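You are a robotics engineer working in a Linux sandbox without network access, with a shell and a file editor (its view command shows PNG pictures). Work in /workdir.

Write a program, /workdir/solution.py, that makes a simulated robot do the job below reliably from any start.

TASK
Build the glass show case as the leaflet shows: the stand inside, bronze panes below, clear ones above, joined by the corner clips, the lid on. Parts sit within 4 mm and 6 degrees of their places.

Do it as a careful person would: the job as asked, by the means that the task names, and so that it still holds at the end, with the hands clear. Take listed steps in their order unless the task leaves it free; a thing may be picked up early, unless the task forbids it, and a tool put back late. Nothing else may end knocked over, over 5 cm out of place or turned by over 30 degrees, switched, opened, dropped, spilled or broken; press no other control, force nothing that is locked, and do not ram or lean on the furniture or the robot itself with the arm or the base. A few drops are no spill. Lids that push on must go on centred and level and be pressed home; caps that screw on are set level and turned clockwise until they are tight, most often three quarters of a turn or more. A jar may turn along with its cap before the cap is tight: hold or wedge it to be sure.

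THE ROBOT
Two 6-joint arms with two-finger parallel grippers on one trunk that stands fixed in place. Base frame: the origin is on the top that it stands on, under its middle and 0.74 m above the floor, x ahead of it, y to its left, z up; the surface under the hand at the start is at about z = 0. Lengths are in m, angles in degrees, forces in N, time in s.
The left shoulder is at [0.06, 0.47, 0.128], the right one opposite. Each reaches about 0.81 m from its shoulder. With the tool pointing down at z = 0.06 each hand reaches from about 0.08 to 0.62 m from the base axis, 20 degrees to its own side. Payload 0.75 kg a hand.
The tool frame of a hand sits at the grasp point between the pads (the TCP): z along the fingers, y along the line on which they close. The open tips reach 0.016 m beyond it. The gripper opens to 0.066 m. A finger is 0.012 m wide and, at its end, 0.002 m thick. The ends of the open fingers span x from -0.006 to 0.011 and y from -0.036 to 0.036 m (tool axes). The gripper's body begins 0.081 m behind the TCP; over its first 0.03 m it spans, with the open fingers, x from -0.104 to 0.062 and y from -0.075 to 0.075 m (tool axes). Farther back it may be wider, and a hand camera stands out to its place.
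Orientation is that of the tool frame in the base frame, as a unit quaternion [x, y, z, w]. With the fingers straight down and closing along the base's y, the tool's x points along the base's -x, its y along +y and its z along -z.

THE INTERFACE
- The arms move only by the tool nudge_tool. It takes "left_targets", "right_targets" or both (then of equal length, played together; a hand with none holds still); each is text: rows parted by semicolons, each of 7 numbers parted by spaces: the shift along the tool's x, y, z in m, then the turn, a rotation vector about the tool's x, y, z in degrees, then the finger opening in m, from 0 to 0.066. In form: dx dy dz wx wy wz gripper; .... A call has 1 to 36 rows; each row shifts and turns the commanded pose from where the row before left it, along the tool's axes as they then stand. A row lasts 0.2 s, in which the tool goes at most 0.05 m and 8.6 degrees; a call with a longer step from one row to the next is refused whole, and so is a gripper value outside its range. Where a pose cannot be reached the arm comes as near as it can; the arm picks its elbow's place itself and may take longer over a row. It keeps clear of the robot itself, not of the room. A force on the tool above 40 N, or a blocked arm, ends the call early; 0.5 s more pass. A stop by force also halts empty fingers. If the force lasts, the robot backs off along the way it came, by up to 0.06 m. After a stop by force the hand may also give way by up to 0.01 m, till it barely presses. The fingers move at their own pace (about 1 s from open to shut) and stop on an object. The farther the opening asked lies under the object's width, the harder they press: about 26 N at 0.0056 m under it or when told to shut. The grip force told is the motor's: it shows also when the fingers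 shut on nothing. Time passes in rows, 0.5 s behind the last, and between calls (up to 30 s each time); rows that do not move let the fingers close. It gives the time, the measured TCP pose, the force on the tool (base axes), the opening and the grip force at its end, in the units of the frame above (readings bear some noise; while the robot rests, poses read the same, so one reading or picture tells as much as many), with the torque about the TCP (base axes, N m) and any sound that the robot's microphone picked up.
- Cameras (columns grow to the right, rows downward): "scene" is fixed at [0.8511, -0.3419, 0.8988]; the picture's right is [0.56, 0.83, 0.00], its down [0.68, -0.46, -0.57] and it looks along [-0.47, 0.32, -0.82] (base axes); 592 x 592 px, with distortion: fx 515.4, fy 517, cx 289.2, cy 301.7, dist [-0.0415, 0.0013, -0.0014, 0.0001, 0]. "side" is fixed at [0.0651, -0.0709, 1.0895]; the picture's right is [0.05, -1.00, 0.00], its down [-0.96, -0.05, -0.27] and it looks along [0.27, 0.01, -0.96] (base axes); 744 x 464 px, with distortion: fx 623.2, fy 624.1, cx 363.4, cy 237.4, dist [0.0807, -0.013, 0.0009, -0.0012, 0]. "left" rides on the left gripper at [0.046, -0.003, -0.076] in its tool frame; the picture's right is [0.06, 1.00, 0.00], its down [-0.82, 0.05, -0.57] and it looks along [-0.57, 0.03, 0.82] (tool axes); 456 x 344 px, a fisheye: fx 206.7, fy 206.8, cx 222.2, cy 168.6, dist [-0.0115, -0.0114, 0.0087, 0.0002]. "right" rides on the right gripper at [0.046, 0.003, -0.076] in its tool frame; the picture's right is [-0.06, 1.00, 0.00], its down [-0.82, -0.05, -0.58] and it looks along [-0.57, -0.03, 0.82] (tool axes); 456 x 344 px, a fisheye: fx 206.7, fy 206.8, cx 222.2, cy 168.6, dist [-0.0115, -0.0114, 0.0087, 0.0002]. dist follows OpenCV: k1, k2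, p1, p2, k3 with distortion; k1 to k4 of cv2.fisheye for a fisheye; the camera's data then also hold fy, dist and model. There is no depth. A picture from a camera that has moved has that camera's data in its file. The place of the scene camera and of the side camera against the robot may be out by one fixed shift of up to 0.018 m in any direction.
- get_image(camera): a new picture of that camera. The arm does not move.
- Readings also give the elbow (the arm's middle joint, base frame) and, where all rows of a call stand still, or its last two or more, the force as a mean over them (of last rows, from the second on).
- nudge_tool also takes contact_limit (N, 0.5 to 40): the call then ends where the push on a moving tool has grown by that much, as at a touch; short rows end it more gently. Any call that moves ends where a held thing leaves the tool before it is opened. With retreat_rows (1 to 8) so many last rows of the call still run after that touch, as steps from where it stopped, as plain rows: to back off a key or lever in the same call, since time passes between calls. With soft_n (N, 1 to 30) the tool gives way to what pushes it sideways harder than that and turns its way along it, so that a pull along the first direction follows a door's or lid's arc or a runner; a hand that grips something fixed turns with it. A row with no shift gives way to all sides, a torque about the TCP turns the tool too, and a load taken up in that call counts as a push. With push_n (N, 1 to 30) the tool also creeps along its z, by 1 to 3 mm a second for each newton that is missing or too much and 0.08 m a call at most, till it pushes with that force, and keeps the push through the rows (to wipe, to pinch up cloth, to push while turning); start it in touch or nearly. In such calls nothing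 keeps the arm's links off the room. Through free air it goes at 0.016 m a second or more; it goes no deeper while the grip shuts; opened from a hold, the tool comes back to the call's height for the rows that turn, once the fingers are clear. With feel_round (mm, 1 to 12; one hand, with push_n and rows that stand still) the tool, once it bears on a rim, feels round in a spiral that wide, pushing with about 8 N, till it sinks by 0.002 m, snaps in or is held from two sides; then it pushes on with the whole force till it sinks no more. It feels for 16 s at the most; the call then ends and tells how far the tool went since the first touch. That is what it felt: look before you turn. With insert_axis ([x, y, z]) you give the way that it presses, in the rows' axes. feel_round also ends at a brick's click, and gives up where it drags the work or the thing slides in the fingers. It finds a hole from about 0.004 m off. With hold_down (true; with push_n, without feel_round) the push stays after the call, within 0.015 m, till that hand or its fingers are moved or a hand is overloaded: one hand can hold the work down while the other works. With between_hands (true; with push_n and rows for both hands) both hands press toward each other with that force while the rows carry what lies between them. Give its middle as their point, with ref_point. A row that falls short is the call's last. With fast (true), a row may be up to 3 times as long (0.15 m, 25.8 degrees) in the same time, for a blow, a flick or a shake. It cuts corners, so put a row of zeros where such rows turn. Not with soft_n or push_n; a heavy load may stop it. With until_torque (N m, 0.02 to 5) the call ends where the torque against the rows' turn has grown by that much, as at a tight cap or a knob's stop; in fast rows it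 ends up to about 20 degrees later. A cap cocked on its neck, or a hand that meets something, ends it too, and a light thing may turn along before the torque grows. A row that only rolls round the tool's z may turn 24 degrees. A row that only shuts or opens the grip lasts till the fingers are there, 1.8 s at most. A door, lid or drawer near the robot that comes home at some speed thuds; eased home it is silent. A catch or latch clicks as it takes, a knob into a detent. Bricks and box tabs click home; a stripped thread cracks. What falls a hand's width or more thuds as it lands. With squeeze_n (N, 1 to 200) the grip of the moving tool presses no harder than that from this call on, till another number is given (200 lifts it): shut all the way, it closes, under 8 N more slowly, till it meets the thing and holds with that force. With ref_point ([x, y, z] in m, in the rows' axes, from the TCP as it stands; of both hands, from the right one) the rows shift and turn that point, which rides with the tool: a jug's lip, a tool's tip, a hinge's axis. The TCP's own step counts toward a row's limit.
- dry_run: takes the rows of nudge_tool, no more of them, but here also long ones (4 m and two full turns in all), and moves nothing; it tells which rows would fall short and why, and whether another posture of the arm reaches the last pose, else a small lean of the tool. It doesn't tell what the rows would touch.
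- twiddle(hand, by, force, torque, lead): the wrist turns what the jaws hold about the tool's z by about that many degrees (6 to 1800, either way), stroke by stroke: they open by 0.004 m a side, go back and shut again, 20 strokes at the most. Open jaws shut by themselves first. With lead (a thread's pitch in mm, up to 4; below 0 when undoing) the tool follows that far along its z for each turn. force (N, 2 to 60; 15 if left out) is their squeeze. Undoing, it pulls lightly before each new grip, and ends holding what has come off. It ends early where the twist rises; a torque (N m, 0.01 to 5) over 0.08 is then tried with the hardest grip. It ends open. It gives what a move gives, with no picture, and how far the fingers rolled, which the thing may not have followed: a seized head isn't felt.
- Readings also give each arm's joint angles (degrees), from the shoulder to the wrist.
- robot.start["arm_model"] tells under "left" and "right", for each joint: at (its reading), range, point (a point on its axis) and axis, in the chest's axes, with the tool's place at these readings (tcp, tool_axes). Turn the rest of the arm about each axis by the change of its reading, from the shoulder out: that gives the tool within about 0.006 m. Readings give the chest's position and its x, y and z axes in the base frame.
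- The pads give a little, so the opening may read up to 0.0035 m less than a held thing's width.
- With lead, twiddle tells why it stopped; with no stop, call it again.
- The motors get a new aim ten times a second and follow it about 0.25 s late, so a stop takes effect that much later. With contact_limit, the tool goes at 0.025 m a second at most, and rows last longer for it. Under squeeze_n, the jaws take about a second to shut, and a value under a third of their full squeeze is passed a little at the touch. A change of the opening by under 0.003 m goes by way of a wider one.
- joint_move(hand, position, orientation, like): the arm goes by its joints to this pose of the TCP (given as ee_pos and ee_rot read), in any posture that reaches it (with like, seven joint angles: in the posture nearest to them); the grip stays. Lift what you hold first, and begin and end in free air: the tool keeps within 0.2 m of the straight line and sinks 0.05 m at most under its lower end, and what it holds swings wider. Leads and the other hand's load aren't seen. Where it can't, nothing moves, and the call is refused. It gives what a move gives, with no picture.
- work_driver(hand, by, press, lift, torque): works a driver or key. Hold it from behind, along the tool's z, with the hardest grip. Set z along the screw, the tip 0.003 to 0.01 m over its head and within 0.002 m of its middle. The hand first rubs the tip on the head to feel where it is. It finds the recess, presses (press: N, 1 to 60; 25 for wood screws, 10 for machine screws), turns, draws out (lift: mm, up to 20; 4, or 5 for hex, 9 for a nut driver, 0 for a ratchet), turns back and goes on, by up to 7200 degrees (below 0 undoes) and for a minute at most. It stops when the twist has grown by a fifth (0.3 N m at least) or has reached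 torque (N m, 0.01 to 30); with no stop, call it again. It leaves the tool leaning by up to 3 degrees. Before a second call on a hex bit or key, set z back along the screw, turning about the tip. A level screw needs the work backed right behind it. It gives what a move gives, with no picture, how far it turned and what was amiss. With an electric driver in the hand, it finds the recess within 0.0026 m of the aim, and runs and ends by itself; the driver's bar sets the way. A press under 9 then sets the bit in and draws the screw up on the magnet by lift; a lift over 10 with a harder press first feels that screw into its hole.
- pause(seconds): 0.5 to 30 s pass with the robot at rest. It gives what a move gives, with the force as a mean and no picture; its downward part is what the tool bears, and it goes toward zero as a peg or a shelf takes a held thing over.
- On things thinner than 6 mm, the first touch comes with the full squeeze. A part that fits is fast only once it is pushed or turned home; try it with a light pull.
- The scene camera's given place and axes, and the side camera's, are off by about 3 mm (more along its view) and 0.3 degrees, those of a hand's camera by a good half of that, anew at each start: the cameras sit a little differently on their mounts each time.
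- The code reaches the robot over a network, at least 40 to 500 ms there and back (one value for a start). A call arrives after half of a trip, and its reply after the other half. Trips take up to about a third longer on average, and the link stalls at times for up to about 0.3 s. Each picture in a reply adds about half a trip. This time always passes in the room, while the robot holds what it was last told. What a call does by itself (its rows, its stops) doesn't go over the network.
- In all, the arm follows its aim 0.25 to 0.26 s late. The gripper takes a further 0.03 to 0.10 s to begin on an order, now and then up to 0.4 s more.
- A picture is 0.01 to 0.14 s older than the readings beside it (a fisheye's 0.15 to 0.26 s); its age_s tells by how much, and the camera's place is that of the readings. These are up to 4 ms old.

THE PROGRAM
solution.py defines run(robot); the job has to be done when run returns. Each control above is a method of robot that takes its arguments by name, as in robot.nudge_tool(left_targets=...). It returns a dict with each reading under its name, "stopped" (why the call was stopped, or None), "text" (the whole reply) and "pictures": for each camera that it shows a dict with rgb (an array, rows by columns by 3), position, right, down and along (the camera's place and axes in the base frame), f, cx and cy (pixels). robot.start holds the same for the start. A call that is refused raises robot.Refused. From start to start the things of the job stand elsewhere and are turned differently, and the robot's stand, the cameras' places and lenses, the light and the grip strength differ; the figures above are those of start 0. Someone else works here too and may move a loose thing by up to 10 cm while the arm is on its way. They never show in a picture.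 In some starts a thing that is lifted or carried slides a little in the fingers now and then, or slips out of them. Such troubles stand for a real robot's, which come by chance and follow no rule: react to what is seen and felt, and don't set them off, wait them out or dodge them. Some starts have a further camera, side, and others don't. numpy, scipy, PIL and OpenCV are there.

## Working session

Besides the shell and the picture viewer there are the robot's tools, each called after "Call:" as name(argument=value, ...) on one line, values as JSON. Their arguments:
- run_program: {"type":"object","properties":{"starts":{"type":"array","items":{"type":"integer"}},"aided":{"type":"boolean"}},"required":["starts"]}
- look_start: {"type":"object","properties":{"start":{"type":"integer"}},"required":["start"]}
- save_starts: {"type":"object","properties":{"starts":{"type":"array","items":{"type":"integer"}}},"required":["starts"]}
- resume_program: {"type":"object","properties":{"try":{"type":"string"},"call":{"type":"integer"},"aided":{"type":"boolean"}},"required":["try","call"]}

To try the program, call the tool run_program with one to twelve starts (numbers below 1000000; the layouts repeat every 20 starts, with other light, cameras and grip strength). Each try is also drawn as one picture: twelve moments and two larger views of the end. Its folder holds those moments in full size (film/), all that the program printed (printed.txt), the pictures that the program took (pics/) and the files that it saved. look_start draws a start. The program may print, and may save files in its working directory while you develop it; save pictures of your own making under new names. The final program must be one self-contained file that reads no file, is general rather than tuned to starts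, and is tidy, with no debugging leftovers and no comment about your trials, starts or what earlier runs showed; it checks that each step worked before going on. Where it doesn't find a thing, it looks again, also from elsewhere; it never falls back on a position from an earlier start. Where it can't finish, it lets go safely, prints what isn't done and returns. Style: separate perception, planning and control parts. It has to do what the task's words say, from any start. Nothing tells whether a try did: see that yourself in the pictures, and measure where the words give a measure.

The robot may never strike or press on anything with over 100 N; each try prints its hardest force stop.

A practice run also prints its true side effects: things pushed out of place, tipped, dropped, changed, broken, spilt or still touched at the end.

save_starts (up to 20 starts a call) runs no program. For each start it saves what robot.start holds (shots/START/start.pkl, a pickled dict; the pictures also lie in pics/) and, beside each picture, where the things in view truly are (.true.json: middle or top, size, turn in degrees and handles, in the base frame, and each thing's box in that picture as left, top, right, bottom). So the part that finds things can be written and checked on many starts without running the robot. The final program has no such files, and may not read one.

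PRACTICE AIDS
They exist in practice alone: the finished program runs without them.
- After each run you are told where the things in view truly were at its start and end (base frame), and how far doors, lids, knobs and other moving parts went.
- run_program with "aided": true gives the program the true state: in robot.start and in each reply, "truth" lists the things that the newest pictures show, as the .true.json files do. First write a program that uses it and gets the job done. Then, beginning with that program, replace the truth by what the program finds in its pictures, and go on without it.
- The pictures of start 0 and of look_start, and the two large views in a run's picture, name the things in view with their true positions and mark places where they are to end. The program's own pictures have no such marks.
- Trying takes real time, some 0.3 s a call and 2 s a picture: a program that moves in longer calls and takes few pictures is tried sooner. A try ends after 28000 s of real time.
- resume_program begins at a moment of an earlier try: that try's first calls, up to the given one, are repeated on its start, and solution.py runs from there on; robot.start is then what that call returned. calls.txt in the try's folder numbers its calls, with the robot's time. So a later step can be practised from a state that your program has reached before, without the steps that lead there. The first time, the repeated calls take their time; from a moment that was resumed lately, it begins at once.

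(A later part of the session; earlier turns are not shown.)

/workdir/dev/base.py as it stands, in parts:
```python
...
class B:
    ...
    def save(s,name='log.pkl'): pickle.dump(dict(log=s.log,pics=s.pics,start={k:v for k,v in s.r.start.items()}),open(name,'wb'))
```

View /workdir/v/a.png

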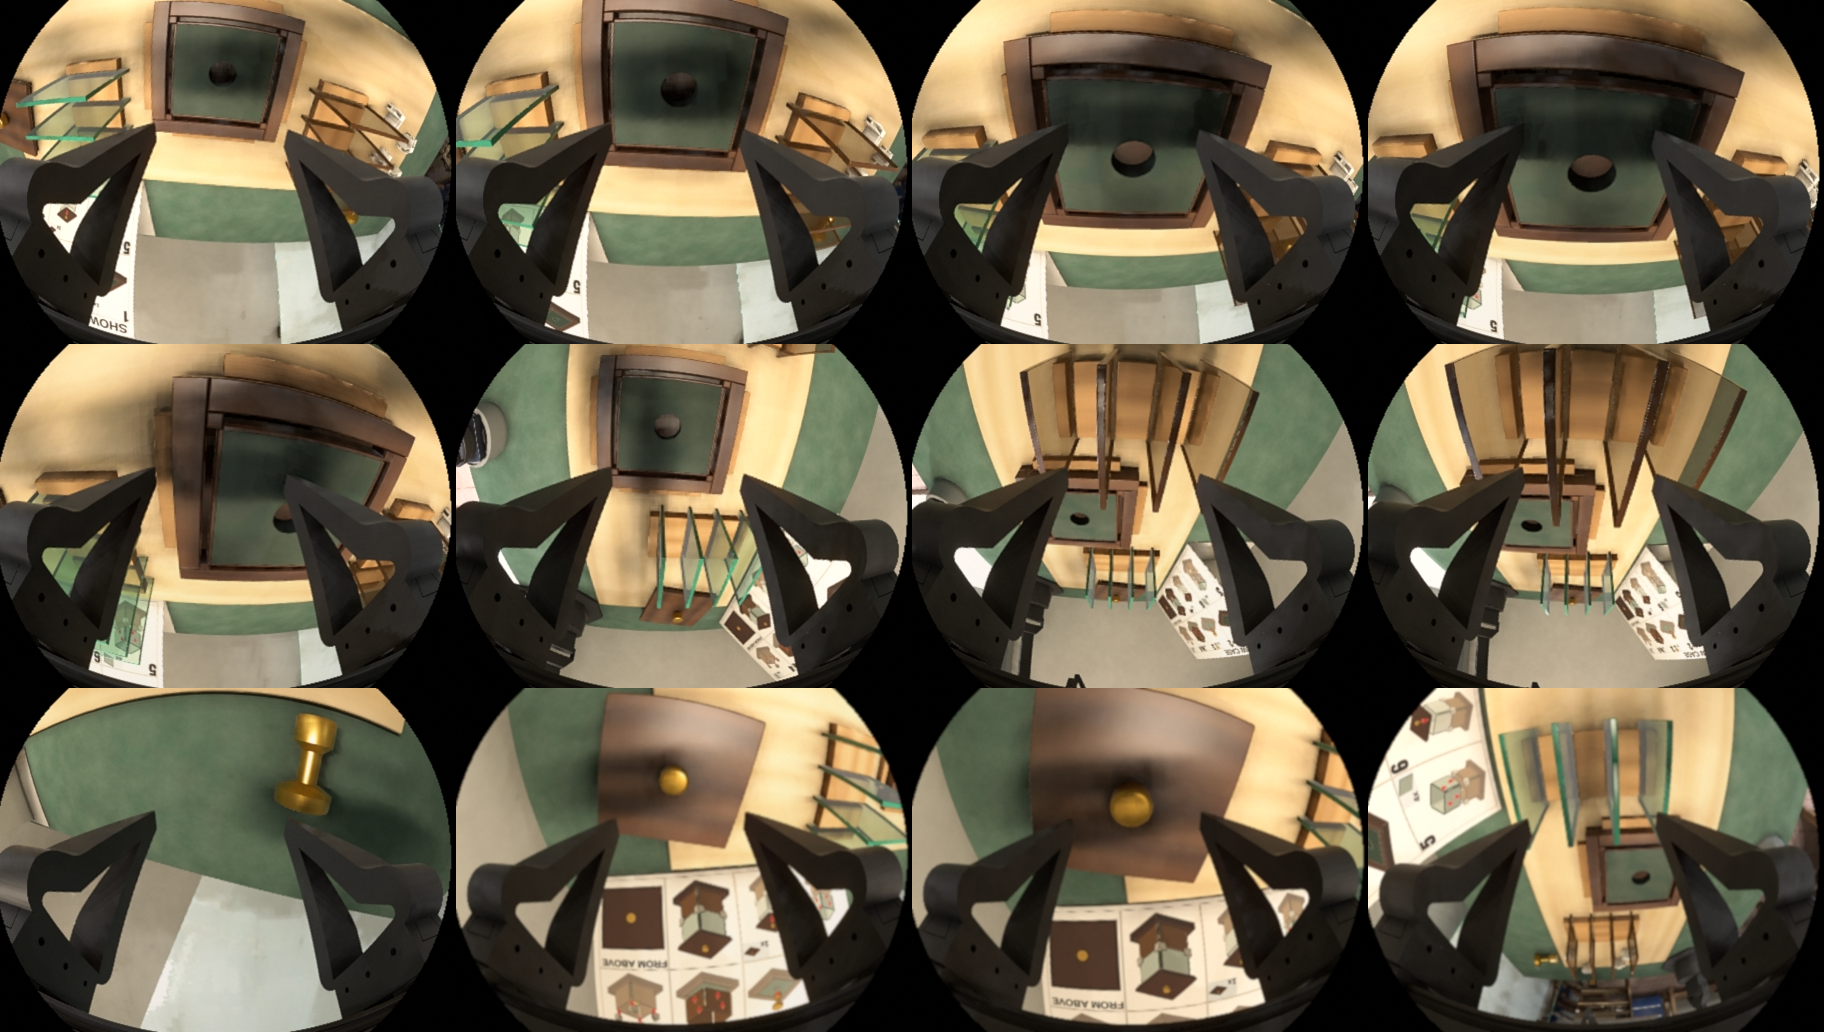

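```bash
cd /workdir; cat > dev/kin.py <<'EOF'
import numpy as np, pickle
from scipy.spatial.transform import Rotation as Rot
def fk_model(m,q):
    R=np.eye(3);t=np.zeros(3); pts=[]
    for j in range(7):
        a=np.array(m['axis'][j]); p=np.array(m['point'][j]); pts.append(R@p+t)
        if np.linalg.norm(a)<.5: continue
        Rj=Rot.from_rotvec(a/np.linalg.norm(a)*np.radians(q[j]-m['at'][j])).as_matrix()
        t=R@(p-Rj@p)+t; R=R@Rj
    return R@np.array(m['tcp'])+t, R@np.array(m['tool_axes']).T, pts
if __name__=='__main__':
    np.set_printoptions(precision=4,suppress=True,linewidth=150)
    for i in (0,1,13):
      s=pickle.load(open(f'shots/{i}/start.pkl','rb'))
      for h in('left','right'):
        m=s['arm_model'][h]
        p,R,pts=fk_model(m,[0]*7); print(h,p,R.ravel(),'\n',np.array(pts)[[3,4,5,6]].ravel(), s['chest position'])
        print('  elbow read - model',np.array(s[h+'_elbow'])-np.array(m['point'][3])-[0,0,.128])
    d=pickle.load(open('runs/003_start0/log.pkl','rb'))
    for l in d['log'][::3]:
        h=l['h'];r=l['r'];m=d['start']['arm_model'][h]
        p,R,pts=fk_model(m,r[h+'_joint angles'])
        print(h,(p+[0,0,.128]-r[h+'_ee_pos'])*1e3,np.degrees((Rot.from_matrix(R)*Rot.from_quat(r[h+'_ee_rot']).inv()).as_rotvec()),(np.array(r[h+'_elbow'])-pts[3]-[0,0,.128])*1e3)
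EOF
python3 dev/kin.py
python3 -c "
import pickle
from PIL import Image
d=pickle.load(open('runs/003_start0/log.pkl','rb'))
P=d['pics']
W=Image.new('RGB',(1824,1376))
W.paste(Image.fromarray(P[4]['p']['rgb']).crop((150,0,378,172)).resize((912,688),Image.BICUBIC),(0,0))
W.paste(Image.fromarray(P[2]['p']['rgb']).crop((80,0,308,172)).resize((912,688),Image.BICUBIC),(912,0))
W=W.point(lambda v:255*(v/255)**.6)
for k,i in enumerate([11,12,13,16]):
    W.paste(Image.fromarray(P[i]['p']['rgb']),((k%4)*456,688))
for k,i in enumerate([10,17,18,7]):
    W.paste(Image.fromarray(P[i]['p']['rgb']),((k%4)*456,688+344))
W.save('v/a.png')
"
```

```text
left [0.1194 0.47   0.7999] [ 1.      0.0007 -0.0006 -0.0007  1.     -0.      0.0007 -0.      1.    ] 
 [0.1196 0.47   0.3    0.1195 0.47   0.5    0.1195 0.47   0.6    0.1196 0.47   0.7048] [-0.0001, -0.0002, 0.128]
  elbow read - model [0.0028 0.0012 0.0025]
right [ 0.1195 -0.4699  0.7997] [ 1.     -0.0008 -0.0008  0.0008  1.      0.      0.0008 -0.      1.    ] 
 [ 0.1196 -0.4701  0.3     0.1195 -0.47    0.5     0.1196 -0.47    0.6     0.1196 -0.47    0.7047] [-0.0001, -0.0002, 0.128]
  elbow read - model [ 0.0007 -0.0009 -0.0006]
left [0.1196 0.47   0.7997] [ 1.      0.0008 -0.0008 -0.0008  1.      0.      0.0008 -0.      1.    ] 
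 [0.1195 0.47   0.3    0.1195 0.47   0.5    0.1195 0.47   0.6    0.1196 0.4701 0.7047] [0.0002, 0.0001, 0.128]
  elbow read - model [-0.0001  0.0013 -0.0006]
right [ 0.1194 -0.47    0.7998] [ 1.     -0.0007 -0.0007  0.0007  1.      0.0001  0.0008 -0.      1.    ] 
 [ 0.1195 -0.47    0.3001  0.1196 -0.4699  0.5001  0.1195 -0.47    0.6001  0.1195 -0.4699  0.7049] [0.0002, 0.0001, 0.128]
  elbow read - model [-0.0004 -0.0023  0.001 ]
left [0.1196 0.47   0.7997] [ 1.      0.0009 -0.0007 -0.001   1.     -0.0001  0.0007  0.0001  1.    ] 
 [0.1196 0.47   0.3    0.1197 0.47   0.5    0.1196 0.47   0.6    0.1197 0.47   0.7047] [-0.0001, 0.0001, 0.1281]
  elbow read - model [-0.0037  0.003  -0.0004]
right [ 0.1195 -0.47    0.7998] [ 1.     -0.0011 -0.0008  0.001   1.     -0.0001  0.0007  0.0001  1.    ] 
 [ 0.1195 -0.47    0.3     0.1195 -0.47    0.5     0.1195 -0.47    0.6001  0.1195 -0.47    0.7048] [-0.0001, 0.0001, 0.1281]
  elbow read - model [ 0.0027  0.0018 -0.0016]
left [-0.3167  0.1006 -0.0238] [ 0.0948  0.0081 -0.0572] [-0.0515 -0.7454 -0.6516]
left [ 0.4159  0.3449 -0.5041] [ 0.1294 -0.0053  0.0172] [-1.0893 -1.4706  1.6028]
left [ 0.0467 -0.029  -0.0877] [0.0024 0.0308 0.0293] [ 1.9242 -0.2385  1.0179]
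left [ 0.3137 -0.0895 -0.2478] [0.0011 0.0671 0.0448] [-0.8445  0.4823 -2.4012]
left [-0.1443  0.0383 -0.5739] [ 0.0241  0.0561 -0.0005] [-1.3383  0.6496  0.4155]
left [-0.2654 -0.3997 -0.5227] [-0.0448  0.0392 -0.0721] [ 0.4968 -0.5986  1.2463]
left [-0.0059  0.338  -0.0796] [-0.0426  0.0748 -0.0744] [-0.428   0.3492 -2.0519]
left [ 0.2205 -0.1753  0.3159] [-0.0902 -0.0899  0.0033] [ 1.8892 -2.7096  2.2901]
right [-0.1248  0.3488 -0.1319] [ 0.0688 -0.0693  0.057 ] [ 0.5554  0.9997 -1.0491]
right [0.1454 0.4187 0.0649] [ 0.0471 -0.0651  0.0443] [-0.2198  0.0081 -1.3262]
```

View /workdir/v/a.png

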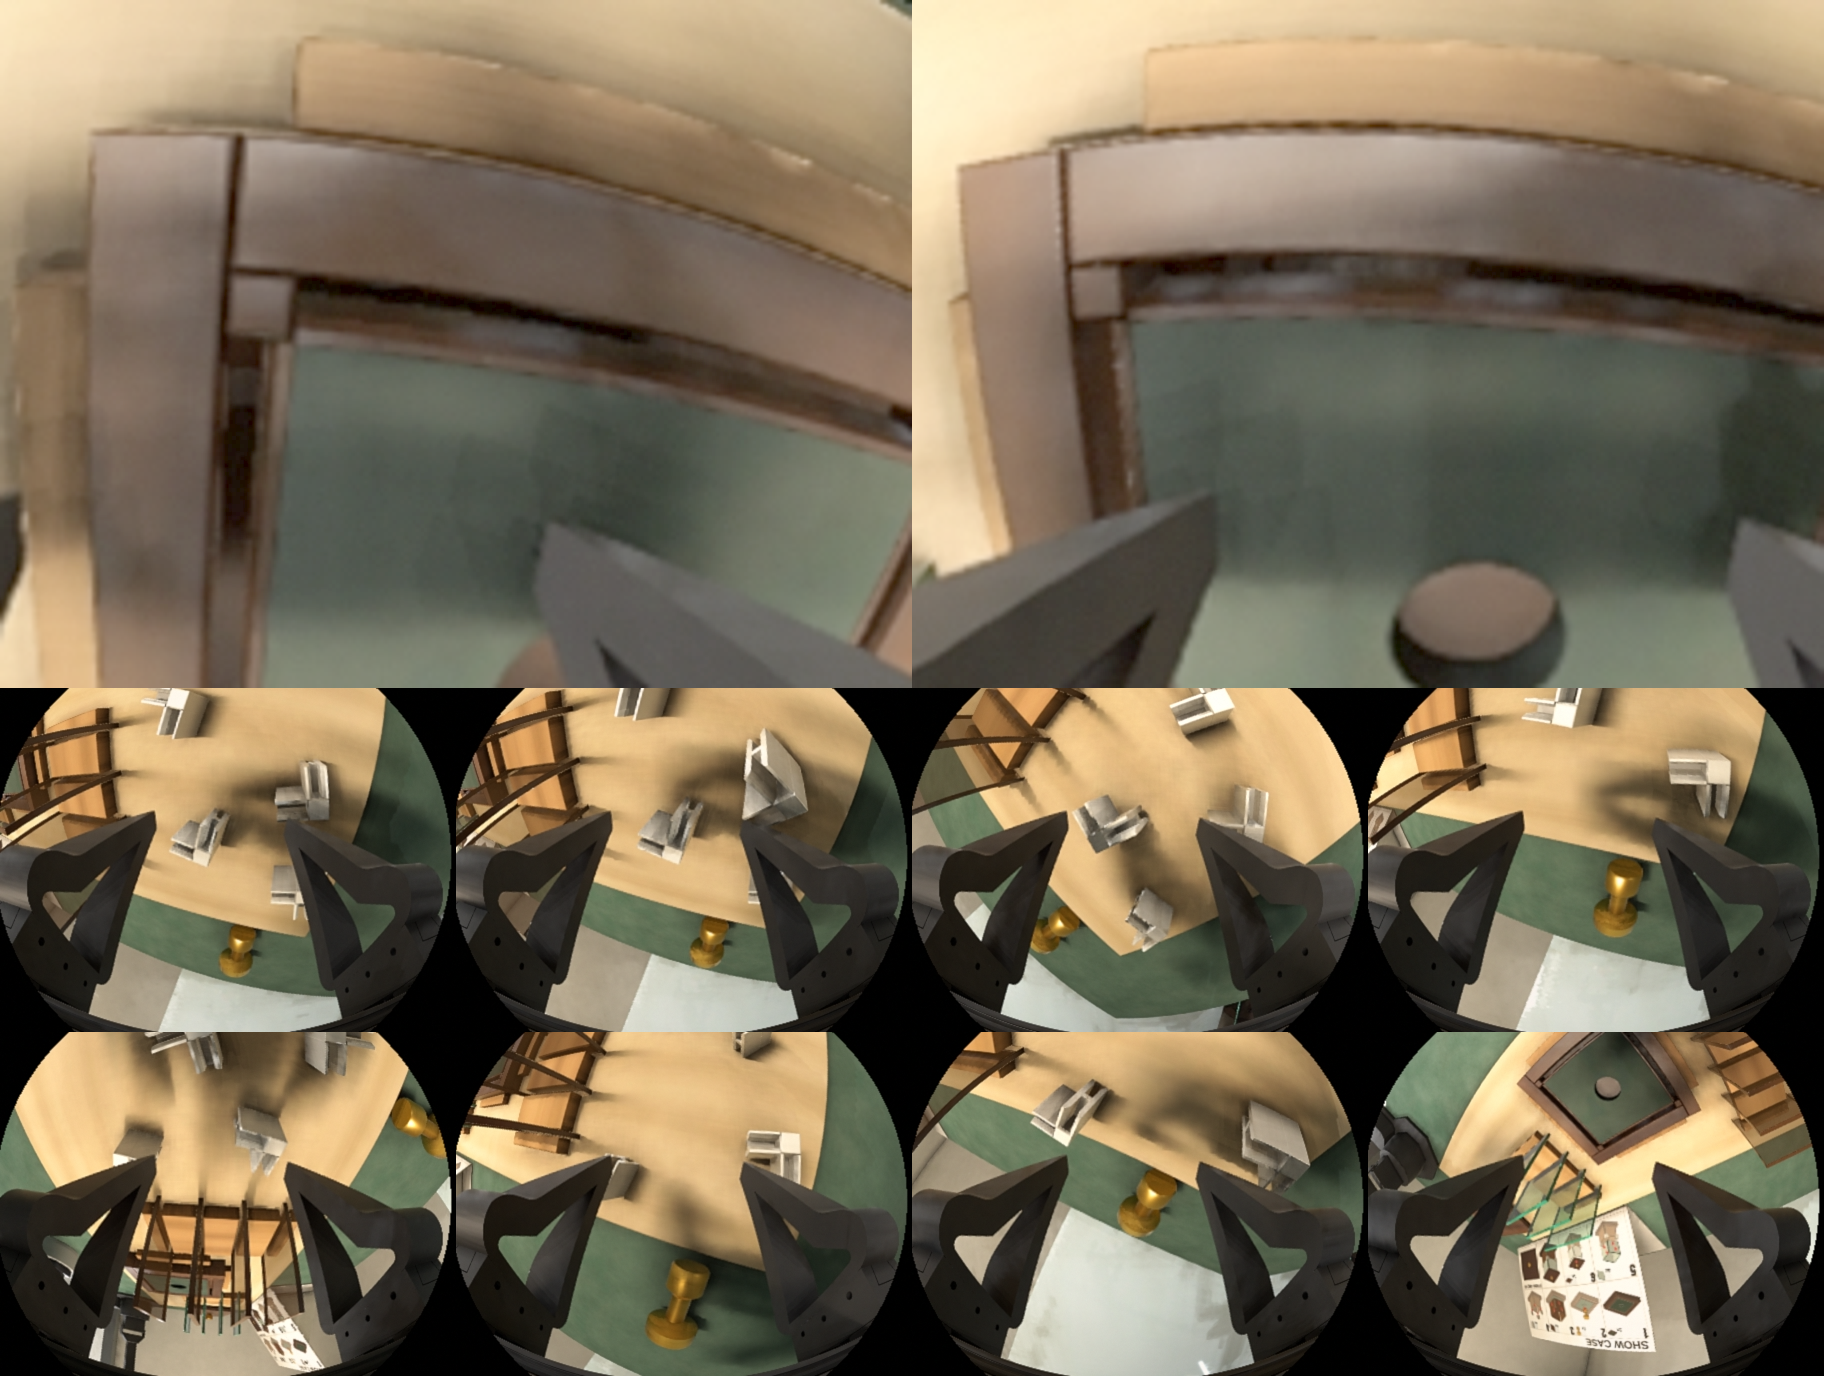

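```bash
cd /workdir; cat > dev/base.py <<'EOF'
import numpy as np, time, pickle
from scipy.spatial.transform import Rotation as Rot
def rx(a): c,s=np.cos(a),np.sin(a); return np.array([[1,0,0],[0,c,-s],[0,s,c]])
def ry(a): c,s=np.cos(a),np.sin(a); return np.array([[c,0,s],[0,1,0],[-s,0,c]])
def rz(a): c,s=np.cos(a),np.sin(a); return np.array([[c,-s,0],[s,c,0],[0,0,1]])
SH={'left':np.array([.06,.47,.128]),'right':np.array([.06,-.47,.128])}
SG={'left':np.array([-1,1,1,-1,1,-1]),'right':np.ones(6)}
UP=np.array([.05955,0,.3]);FORE=.3;TOOL=.1998
LO=np.radians([-175,-104,13,-175,-105,-175]);HI=np.radians([175,70,178,175,126,175])
def fk(h,u,jac=False):
    R1=rz(u[0]);R2=R1@ry(u[1]);e=SH[h]+R2@UP;R3=R2@ry(u[2]);w=e+R3[:,2]*FORE
    R4=R3@rz(u[3]);R5=R4@ry(u[4]);R=R5@rz(u[5]);p=w+R[:,2]*TOOL
    if not jac: return p,R
    A=np.array([[0,0,1],R1[:,1],R1[:,1],R3[:,2],R4[:,1],R[:,2]]);P=np.array([SH[h],SH[h],e,w,w,w])
    return p,R,np.vstack([np.cross(A,p-P).T,A.T])
def ik(h,p,R,near=None):
    w=p-R[:,2]*TOOL-SH[h];u1=np.arctan2(w[1],w[0]);r=np.hypot(w[0],w[1]);d=np.hypot(r,w[2]);a=np.linalg.norm(UP);off=np.arctan2(UP[0],UP[2])
    c=(d*d-a*a-FORE**2)/(2*a*FORE)
    if abs(c)>=1: return None
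    b=np.arccos(c);u3=b+off;u2=np.arctan2(r,w[2])-np.arctan2(FORE*np.sin(b),a+FORE*c)-off
    M=(rz(u1)@ry(u2+u3)).T@R
    u=np.array([u1,u2,u3,np.arctan2(M[1,2],M[0,2]),np.arccos(M[2,2]),np.arctan2(M[2,1],-M[2,0])])
    return u if np.all(u>LO) and np.all(u<HI) else None
def pose(r,h): return np.array(r[h+'_ee_pos']), Rot.from_quat(r[h+'_ee_rot']).as_matrix()
def joints(r,h): return np.radians(np.delete(r[h+'_joint angles'],2))*SG[h]
def rows(p0,R0,p1,R1,g,step=0.04,ang=8):
    rv=Rot.from_matrix(R0.T@R1).as_rotvec()
    n=int(max(1,np.ceil(np.linalg.norm(p1-p0)/step),np.ceil(np.degrees(np.linalg.norm(rv))/ang)))
    out=[];R=R0
    for i in range(n):
        d=R.T@(p1-p0)/n
        out.append(list(d)+list(np.degrees(rv/n))+[g]); R=R@Rot.from_rotvec(rv/n).as_matrix()
    return out
def txt(rs): return '; '.join(' '.join('%.6f'%v for v in r) for r in rs)
def down(yaw,pitch=0,roll=0): return Rot.from_euler('z',yaw,degrees=True).as_matrix()@np.diag([-1.,1,-1])@Rot.from_euler('yx',[pitch,roll],degrees=True).as_matrix()
class B:
    def __init__(s,robot):
        s.r=robot; s.last=robot.start; s.log=[]; s.pics=[]
        s.cmd={h:pose(robot.start,h) for h in('left','right')}; s.g={'left':.066,'right':.066}
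    def rec(s,tag,h,r):
        s.last=r; s.log.append(dict(tag=tag,h=h,cmd=s.cmd[h],r={k:v for k,v in r.items() if k!='pictures'}))
    def go(s,h,p,R,g=None,hold=1,tag='',step=.04,quiet=False,**kw):
        if g is not None: s.g[h]=g
        p=np.array(p,float)
        if ik(h,p,R) is None: print('UNREACHABLE',tag,p); return None
        rs=rows(*s.cmd[h],p,R,s.g[h],step)+[[0]*6+[s.g[h]]]*hold
        while rs:
            r=s.r.nudge_tool(**{h+'_targets':txt(rs[:36])},**kw); rs=rs[36:]
        s.cmd[h]=(p,R)
        pm,Rm=pose(r,h)
        if r['stopped'] or 'out of reach' in r['text']:
            print('!!',r['stopped'],[l for l in r['text'].split('\n') if 'out of' in l]); s.cmd[h]=(pm,Rm)
        s.rec(tag,h,r)
        if not quiet: print(tag,h,np.round(p,4),'err',np.round((pm-p)*1000,1),np.round(np.degrees(Rot.from_matrix(Rm@R.T).as_rotvec()),2),r[h+'_force'],r[h+'_width'])
        return r
    def pic(s,c,tag=''):
        r=s.r.get_image(camera=c); p=r['pictures'][c]
        s.pics.append(dict(tag=tag,cam=c,p=p,read={k:v for k,v in s.last.items() if k!='pictures'},truth=r.get('truth'))); return p
    def save(s,name='log.pkl'): pickle.dump(dict(log=s.log,pics=s.pics,start={k:v for k,v in s.r.start.items()}),open(name,'wb'))
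EOF
cat > dev/e2.py <<'EOF'
def run(robot):
    b=B(robot); rng=np.random.default_rng(0)
    for h,p,R in (('left',[.3,.08,.2],down(-60,-20)),('left',[.3,.3,.2],down(0)),('right',[.3,-.1,.22],down(60,0))):
        b.go(h,p,R,hold=2); u0=ik(h,np.array(p),R)
        for a in list(np.arange(0,2.01,.4))+list(np.arange(1.8,-1.01,-.2))+list(np.arange(-.8,1.01,.3))+[0,2,-2,0]:
            u=u0+np.radians(a)*np.array([1,-1,1,2,2,2])
            b.go(h,*fk(h,u),hold=2,tag='hyst',quiet=True)
    L='left'
    c=np.array([0.347,0.368,0.031])
    b.go(L,[0.347,0.368,0.15],down(0))
    for yaw in (16,61,106,-29,-74,-119,-164):
        for pitch,z in((0,.072),(-30,.072)):
            R=down(yaw,pitch); p=c+[0,0,z-.031]
            if b.go(L,p,R,hold=2,tag='clip'): b.pic(L,'clip')
    b.go(L,[0.347,0.368,0.15],down(-74))
    b.save()
EOF
cat dev/base.py dev/e2.py > solution.py
python3 -c "
exec(open('dev/base.py').read())
s=pickle.load(open('shots/0/start.pkl','rb'))
for h in SH:
    print(fk(h,joints(s,h))[0],pose(s,h)[0],np.degrees(ik(h,*pose(s,h))),np.degrees(joints(s,h)))
print(down(0,-30))
for yaw in (16,61,106,-29,-74,-119,-164): print(yaw,ik('left',np.array([.347,.368,.072]),down(yaw,-30)))
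"
```

```text
[0.34759829 0.06919048 0.23278196] [0.3474 0.0693 0.2327] [-5.43349785e+01  3.11443343e+01  4.36822381e+01 -3.90971685e-02
  1.05906194e+02 -5.42308616e+01] [-5.430e+01  3.130e+01  4.340e+01 -1.000e-01  1.061e+02 -5.420e+01]
[ 0.28734331 -0.20754771  0.30007868] [ 0.2872 -0.2074  0.3002] [ 4.91140407e+01 -3.70600887e-01  7.65600071e+01  3.54922539e-02
  1.04295541e+02  4.90080675e+01] [ 49.1  -0.3  76.5   0.  104.4  49. ]
[[-0.8660254  0.         0.5      ]
 [ 0.         1.         0.       ]
 [-0.5        0.        -0.8660254]]
16 [-0.59601775 -0.20371167  2.45525519  0.68345608  0.65338075 -1.37785415]
61 [-0.67094801  0.02101319  2.20017984  0.58859494  1.09381651 -2.05789715]
106 [-0.56189595  0.20909767  1.94036544  0.3445183   1.40847353 -2.54053828]
-29 [-0.26216405 -0.2857518   2.5320598  -0.31359802  0.40230647  0.50233408]
-74 [-0.02300476 -0.11232685  2.35933346 -0.68665467  0.85252896  1.71990263]
-119 [-0.04357429  0.10911514  2.08327328 -0.49244661  1.2419805   2.2647858 ]
-164 [-0.1920122   0.26068377  1.86276432 -0.22966931  1.49528657  2.74364042]
```

Call:
run_program(starts=[0])

```text
start 0: the program ran to its end; ended at 174 s after 129 calls; force stops 0; side effects: none; picture: runs/004_start0/film.png
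truly, at the start (base frame, m): display stand middle [0.546, 0.351, 0.019], turned 83.0 degrees; case lid middle [0.364, -0.406, 0.037], turned -104.0 degrees; bronze pane middle [0.31, 0.175, 0.07], turned -90.0 degrees; clear pane middle [0.31, -0.175, 0.07], turned -90.0 degrees; corner clip middle [0.347, 0.368, 0.031], turned 16.0 degrees; bronze pane middle [0.352, 0.175, 0.07], turned -90.0 degrees; clear pane middle [0.352, -0.175, 0.07], turned -90.0 degrees; corner clip middle [0.307, 0.288, 0.031], turned 73.0 degrees; bronze pane middle [0.394, 0.175, 0.07], turned -90.0 degrees; clear pane middle [0.394, -0.175, 0.07], turned -90.0 degrees; corner clip middle [0.425, 0.382, 0.031], turned 103.0 degrees; bronze pane middle [0.436, 0.175, 0.07], turned -90.0 degrees; clear pane middle [0.436, -0.175, 0.07], turned -90.0 degrees; corner clip middle [0.389, 0.308, 0.031], turned -12.0 degrees; case plinth middle [0.305, 0.0, 0.029], turned -90.0 degrees; show case job board middle [0.335, 0.0, 0.016], turned -90.0 degrees
truly, at the end (base frame, m): display stand middle [0.546, 0.351, 0.019], turned 83.0 degrees; case lid middle [0.364, -0.406, 0.037], turned -104.0 degrees; bronze pane middle [0.31, 0.175, 0.07], turned -90.0 degrees; clear pane middle [0.31, -0.175, 0.07], turned -90.0 degrees; corner clip middle [0.347, 0.368, 0.031], turned 16.0 degrees; bronze pane middle [0.352, 0.175, 0.07], turned -90.0 degrees; clear pane middle [0.352, -0.175, 0.07], turned -90.0 degrees; corner clip middle [0.307, 0.288, 0.031], turned 73.0 degrees; bronze pane middle [0.394, 0.175, 0.07], turned -90.0 degrees; clear pane middle [0.394, -0.175, 0.07], turned -90.0 degrees; corner clip middle [0.425, 0.382, 0.031], turned 103.0 degrees; bronze pane middle [0.436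, 0.175, 0.07], turned -90.0 degrees; clear pane middle [0.436, -0.175, 0.07], turned -90.0 degrees; corner clip middle [0.389, 0.308, 0.031], turned -12.0 degrees; case plinth middle [0.305, 0.0, 0.029], turned -90.0 degrees; show case job board middle [0.335, 0.0, 0.016], turned -90.0 degrees
 left [0.3  0.08 0.2 ] err [ 1.7 -0.3 -6.7] [1.13 0.25 0.39] [3.2, -6.0, 2.0] 0.0661
 left [0.3 0.3 0.2] err [ 2.3 -1.8  0.4] [-0.34  0.34 -0.46] [3.9, -3.8, 1.0] 0.0661
 right [ 0.3  -0.1   0.22] err [-1.5 -3.5  0.7] [-0.04 -0.16 -0.51] [-2.6, -5.4, -1.5] 0.0658
 left [0.347 0.368 0.15 ] err [ 0.9 -0.1  4.8] [-0.8  -0.69  0.11] [0.2, -1.4, 2.3] 0.0661
clip left [0.347 0.368 0.072] err [ 1.6 -1.3  7.1] [-0.84 -0.58 -0.37] [0.8, -0.5, 1.5] 0.0661
clip left [0.347 0.368 0.072] err [ 0.5  0.3 -1. ] [-0.14  0.25  0.39] [4.5, -2.3, 0.0] 0.0661
clip left [0.347 0.368 0.072] err [-2.5 -0.5  2.2] [-1.   -0.33 -0.07] [-3.5, 2.2, -0.7] 0.0661
clip left [0.347 0.368 0.072] err [ 1.6 -2.3  4.8] [-1.42 -0.62  0.33] [0.1, -0.1, 1.8] 0.0661
clip left [0.347 0.368 0.072] err [ 0.  -0.9 -2.6] [-0.43  0.76 -0.47] [4.7, -2.7, -1.0] 0.0661
clip left [0.347 0.368 0.072] err [-1.1  0.1  2. ] [-1.   -0.23  0.06] [-4.8, 3.5, -1.1] 0.0661
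clip left [0.347 0.368 0.072] err [-2.5 -0.5  0.3] [-0.47  0.    0.18] [-3.7, 1.8, -1.4] 0.0661
clip left [0.347 0.368 0.072] err [-0.5 -2.3 -1. ] [-0.45  0.66 -0.07] [4.2, -2.0, 0.0] 0.0661
clip left [0.347 0.368 0.072] err [-1.9  0.9  2.9] [-0.87 -0.2   0.42] [-4.0, 1.7, -1.8] 0.0661
clip left [0.347 0.368 0.072] err [-0.3 -1.4 -0.8] [-0.57  0.65 -0.11] [5.1, -0.5, -0.5] 0.0661
clip left [0.347 0.368 0.072] err [-2.2 -0.1  3. ] [-0.81 -0.21  0.34] [-3.7, 1.9, -0.9] 0.0661
clip left [0.347 0.368 0.072] err [-2.7 -1.   2.3] [-0.53 -0.47 -0.1 ] [-3.8, -0.4, -0.6] 0.0661
clip left [0.347 0.368 0.072] err [ 0.4 -0.8 -2.5] [-0.69  0.83  0.21] [3.9, -1.2, 0.5] 0.0661
clip left [0.347 0.368 0.072] err [-1.6 -1.8  2. ] [-0.36 -0.32 -0.18] [-5.0, 0.9, -1.2] 0.0661
 left [0.347 0.368 0.15 ] err [-1.1  0.5 -5.6] [-0.46  0.92  0.01] [1.2, 0.7, -2.5] 0.0661
```

```bash
cd /workdir; python3 -c "
exec(open('dev/base.py').read())
np.set_printoptions(precision=2,suppress=True,linewidth=170)
d=pickle.load(open('runs/004_start0/log.pkl','rb'))
for i,l in enumerate(d['log']):
    if i>66 and i<99 or i<33:
        h=l['h'];r=l['r'];uc=ik(h,*l['cmd']);u=joints(r,h);J=fk(h,u,True)[2]
        F=np.r_[r[h+'_mean force'],r[h+'_torque']]
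        print(i,h[0],'%5.1f'%np.degrees(uc[0]),np.degrees(uc-u),-J.T@F)
from PIL import Image
P=d['pics']
W=Image.new('RGB',(1800,1080))
for k,p in enumerate(P):
    c=(150,10,290,150) if k%2==0 else (150,10,290,150)
    W.paste(Image.fromarray(p['p']['rgb']).crop(c).resize((360,360),Image.BICUBIC),((k%5)*360,(k//5)*360))
W.save('v/a.png')
"
```

```text
0 l -58.1 [-0.01 -1.05  0.3  -0.52 -0.34  0.49] [-0.11  0.12  1.75 -0.07  1.1  -0.02]
1 l -58.1 [ 0.09 -0.95  0.2  -0.52 -0.34  0.49] [-0.03  0.07  1.78 -0.03  1.15 -0.01]
2 l -57.7 [ 0.29 -1.05  0.2  -0.12  0.36  0.69] [-0.01  0.16  1.94  0.04  1.42  0.02]
3 l -57.3 [ 0.19 -1.05  0.2   0.08  0.36  0.39] [ 0.19  0.18  1.92  0.1   1.4  -0.03]
4 l -56.9 [ 0.19 -1.05  0.3   0.28  0.26  0.19] [0.09 0.26 1.96 0.05 1.39 0.03]
5 l -56.5 [ 0.19 -1.05  0.4  -0.12  0.16  0.19] [0.14 0.15 1.79 0.12 1.29 0.06]
6 l -56.1 [ 0.09 -0.95  0.1   0.18  0.56 -0.01] [-0.06  0.11  1.74 -0.    1.28  0.03]
7 l -56.3 [-0.11 -0.65 -0.2  -0.12  0.06 -0.41] [ 0.06 -0.42  0.62 -0.05  0.56 -0.07]
8 l -56.5 [-0.01 -0.45 -0.4  -0.22 -0.34 -0.11] [-0.08 -0.72 -0.82 -0.08 -0.31 -0.04]
9 l -56.7 [-0.11 -0.25 -0.5  -0.42 -0.24 -0.41] [-0.11 -0.75 -0.99 -0.08 -0.48 -0.04]
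10 l -56.9 [-0.21 -0.05 -0.4  -0.02 -0.54 -0.31] [-0.13 -0.85 -1.48 -0.08 -0.77 -0.03]
11 l -57.1 [-0.11  0.15 -0.2  -0.12 -0.44  0.09] [-0.15 -0.46 -1.24  0.02 -0.78  0.07]
12 l -57.3 [-0.11  0.35 -0.3  -0.12  0.06 -0.11] [-0.17  0.12 -0.24 -0.1  -0.16 -0.03]
13 l -57.5 [-0.01  0.55 -0.2  -0.22 -0.44 -0.31] [-0.09 -0.57 -2.03 -0.08 -1.19 -0.02]
14 l -57.7 [-0.11  0.75 -0.4  -0.22 -0.04 -0.21] [-0.05 -0.05 -0.73 -0.06 -0.61 -0.02]
15 l -57.9 [ 0.09  0.95 -0.5  -0.52 -0.44  0.29] [-0.05 -0.44 -1.62 -0.07 -1.06 -0.03]
16 l -58.1 [-0.01  0.85 -0.5  -0.12 -0.34 -0.11] [ 0.02 -0.63 -1.97 -0.01 -1.25 -0.02]
17 l -58.3 [-0.01  0.75 -0.4  -0.32 -0.64 -0.31] [-0.03 -0.55 -1.99 -0.06 -1.27 -0.01]
18 l -58.5 [-0.01  0.95 -0.5  -0.32 -0.14 -0.01] [ 0.01 -0.32 -1.39 -0.06 -0.95 -0.05]
19 l -58.7 [-0.11  0.75 -0.4  -0.42 -0.54 -0.41] [-0.13 -0.77 -2.13 -0.12 -1.31 -0.04]
20 l -58.9 [-0.11  0.65 -0.3  -0.22 -0.64 -0.21] [ 0.02 -0.41 -1.89 -0.03 -1.26 -0.01]
21 l -59.1 [-0.11  0.85 -0.5  -0.32 -0.04  0.09] [-0.16  0.04 -0.47 -0.12 -0.47 -0.04]
22 l -58.9 [ 0.09  0.55 -0.2  -0.02 -0.04  0.09] [-0.08  0.35  0.03 -0.02 -0.04  0.01]
23 l -58.6 [ 0.09  0.25 -0.1   0.18  0.06 -0.01] [ 0.13  0.49  0.82  0.08  0.46 -0.  ]
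24 l -58.3 [ 0.09 -0.05  0.1   0.08  0.46 -0.11] [0.21 0.51 1.41 0.14 0.89 0.02]
25 l -58.0 [ 0.29 -0.35  0.3  -0.22 -0.04  0.49] [-0.02  0.42  1.32  0.    0.86 -0.02]
26 l -57.7 [ 0.29 -0.55  0.3  -0.02 -0.04  0.29] [0.03 0.18 1.44 0.05 1.06 0.02]
27 l -57.4 [ 0.29 -0.85 -0.   -0.12  0.36  0.19] [0.18 0.07 1.78 0.11 1.27 0.05]
28 l -57.1 [ 0.09 -0.85  0.1   0.28  0.46  0.29] [-0.01  0.07  1.87  0.    1.4   0.02]
29 l -58.1 [-0.01  0.15 -0.6  -0.32 -0.34  0.09] [-0.29 -0.94 -1.57 -0.16 -0.82 -0.03]
30 l -56.1 [ 0.19 -1.15  0.6   0.18 -0.24  0.29] [0.22 0.04 1.46 0.14 1.12 0.03]
31 l -60.1 [-0.01  0.45  0.1  -0.32 -0.74 -0.21] [ 0.12 -0.65 -1.96 -0.03 -1.25 -0.  ]
32 l -58.1 [ 0.19 -1.15  0.6  -0.02 -0.04  0.09] [0.03 0.27 1.87 0.04 1.34 0.02]
67 r  57.0 [ 0.03  0.68 -0.85  0.1   0.07 -0.47] [ 0.17 -0.46 -1.7   0.05 -1.18 -0.01]
68 r  57.4 [-0.17  0.28 -0.25  0.5  -0.13 -0.17] [ 0.11 -0.46 -1.46  0.07 -0.86  0.02]
69 r  57.8 [-0.07 -0.12  0.15  0.4  -0.13  0.33] [ 0.02  0.04  0.07  0.04  0.13 -0.01]
70 r  58.2 [ 0.03 -0.52  0.25  0.2  -0.03  0.13] [0.08 0.3  0.87 0.05 0.61 0.02]
71 r  58.6 [-0.17 -0.92  0.25  0.5   0.07  0.23] [ 0.26  0.33  1.4   0.1   1.02 -0.03]
72 r  59.0 [ 0.03 -1.32  0.25  0.4  -0.03  0.23] [0.04 0.06 1.3  0.06 1.1  0.04]
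73 r  58.8 [-0.07 -1.02  0.05  0.   -0.43 -0.17] [-0.06 -0.33  0.14 -0.03  0.31  0.02]
74 r  58.6 [-0.17 -0.82 -0.05  0.2  -0.43 -0.37] [-0.15 -0.48 -0.29 -0.11 -0.02 -0.02]
75 r  58.4 [-0.17 -0.62 -0.15  0.   -0.43 -0.07] [-0.1  -0.49 -0.91 -0.05 -0.5   0.01]
76 r  58.2 [-0.27 -0.42 -0.25  0.1  -0.33 -0.47] [-0.26 -0.42 -0.49 -0.15 -0.23 -0.01]
77 r  58.0 [-0.37 -0.22 -0.25  0.2  -0.13 -0.17] [-0.29 -0.43 -0.67 -0.18 -0.41 -0.02]
78 r  57.8 [-0.17 -0.02 -0.05 -0.1  -0.53 -0.17] [-0.2  -0.55 -1.46 -0.07 -0.91  0.02]
79 r  57.6 [-0.17  0.18 -0.25  0.   -0.13 -0.27] [-0.27 -0.25 -1.06 -0.11 -0.72  0.02]
80 r  57.4 [-0.27  0.28 -0.35  0.1  -0.33 -0.07] [ 0.   -0.47 -1.64 -0.06 -1.15 -0.06]
81 r  57.2 [-0.27  0.38 -0.35  0.1  -0.33 -0.37] [-0.15 -0.54 -1.76 -0.05 -1.23  0.04]
82 r  57.0 [-0.27  0.18 -0.15  0.1  -0.53  0.03] [ 0.02 -0.49 -1.71 -0.08 -1.23 -0.01]
83 r  56.8 [-0.17  0.28 -0.15  0.2  -0.53 -0.07] [-0.13 -0.56 -1.7  -0.07 -1.18  0.01]
84 r  56.6 [-0.07  0.38 -0.25  0.2  -0.43 -0.27] [ 0.01 -0.47 -1.71 -0.04 -1.24  0.  ]
85 r  56.4 [ 0.03  0.18  0.05 -0.2  -0.43  0.13] [-0.15 -0.49 -1.78 -0.1  -1.26 -0.02]
86 r  56.2 [-0.07  0.18  0.05 -0.2  -0.33 -0.27] [-0.2  -0.05 -0.8  -0.15 -0.73 -0.01]
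87 r  56.0 [-0.17  0.38 -0.15 -0.2  -0.23  0.03] [-0.17 -0.12 -0.96 -0.1  -0.81  0.03]
88 r  56.2 [0.03 0.18 0.15 0.2  0.07 0.43] [ 0.17 -0.09 -0.78  0.05 -0.49  0.  ]
89 r  56.5 [-0.07 -0.22  0.35  0.4  -0.03  0.13] [-0.01  0.59  0.55  0.04  0.21  0.05]
90 r  56.8 [ 0.13 -0.52  0.45  0.1  -0.13  0.13] [0.07 0.2  0.64 0.04 0.43 0.02]
91 r  57.1 [ 0.13 -0.72  0.45  0.4   0.07  0.43] [0.17 0.39 1.28 0.09 0.95 0.01]
92 r  57.4 [ 0.03 -1.02  0.65  0.4  -0.13  0.13] [ 0.1   0.45  1.29  0.06  0.92 -0.05]
93 r  57.7 [ 0.03 -1.32  0.35  0.3  -0.13  0.03] [ 0.13  0.    1.    0.07  0.9  -0.03]
94 r  58.0 [ 0.03 -1.62  0.55  0.4  -0.13  0.33] [ 0.13 -0.06  1.22  0.04  1.12 -0.01]
95 r  57.0 [-0.17 -0.62  0.15 -0.1  -0.73 -0.17] [-0.05 -0.73 -1.17 -0.06 -0.65 -0.03]
96 r  59.0 [ 0.03 -1.62  0.55  0.3  -0.23  0.13] [ 0.18 -0.02  1.28  0.01  1.11  0.03]
97 r  55.0 [ 0.03  0.48 -0.25 -0.1  -0.53  0.23] [ 0.02 -0.57 -1.71 -0.06 -1.23 -0.01]
98 r  57.0 [ 0.13 -1.42  0.15  0.3  -0.13  0.23] [0.05 0.08 1.29 0.04 1.12 0.02]
```

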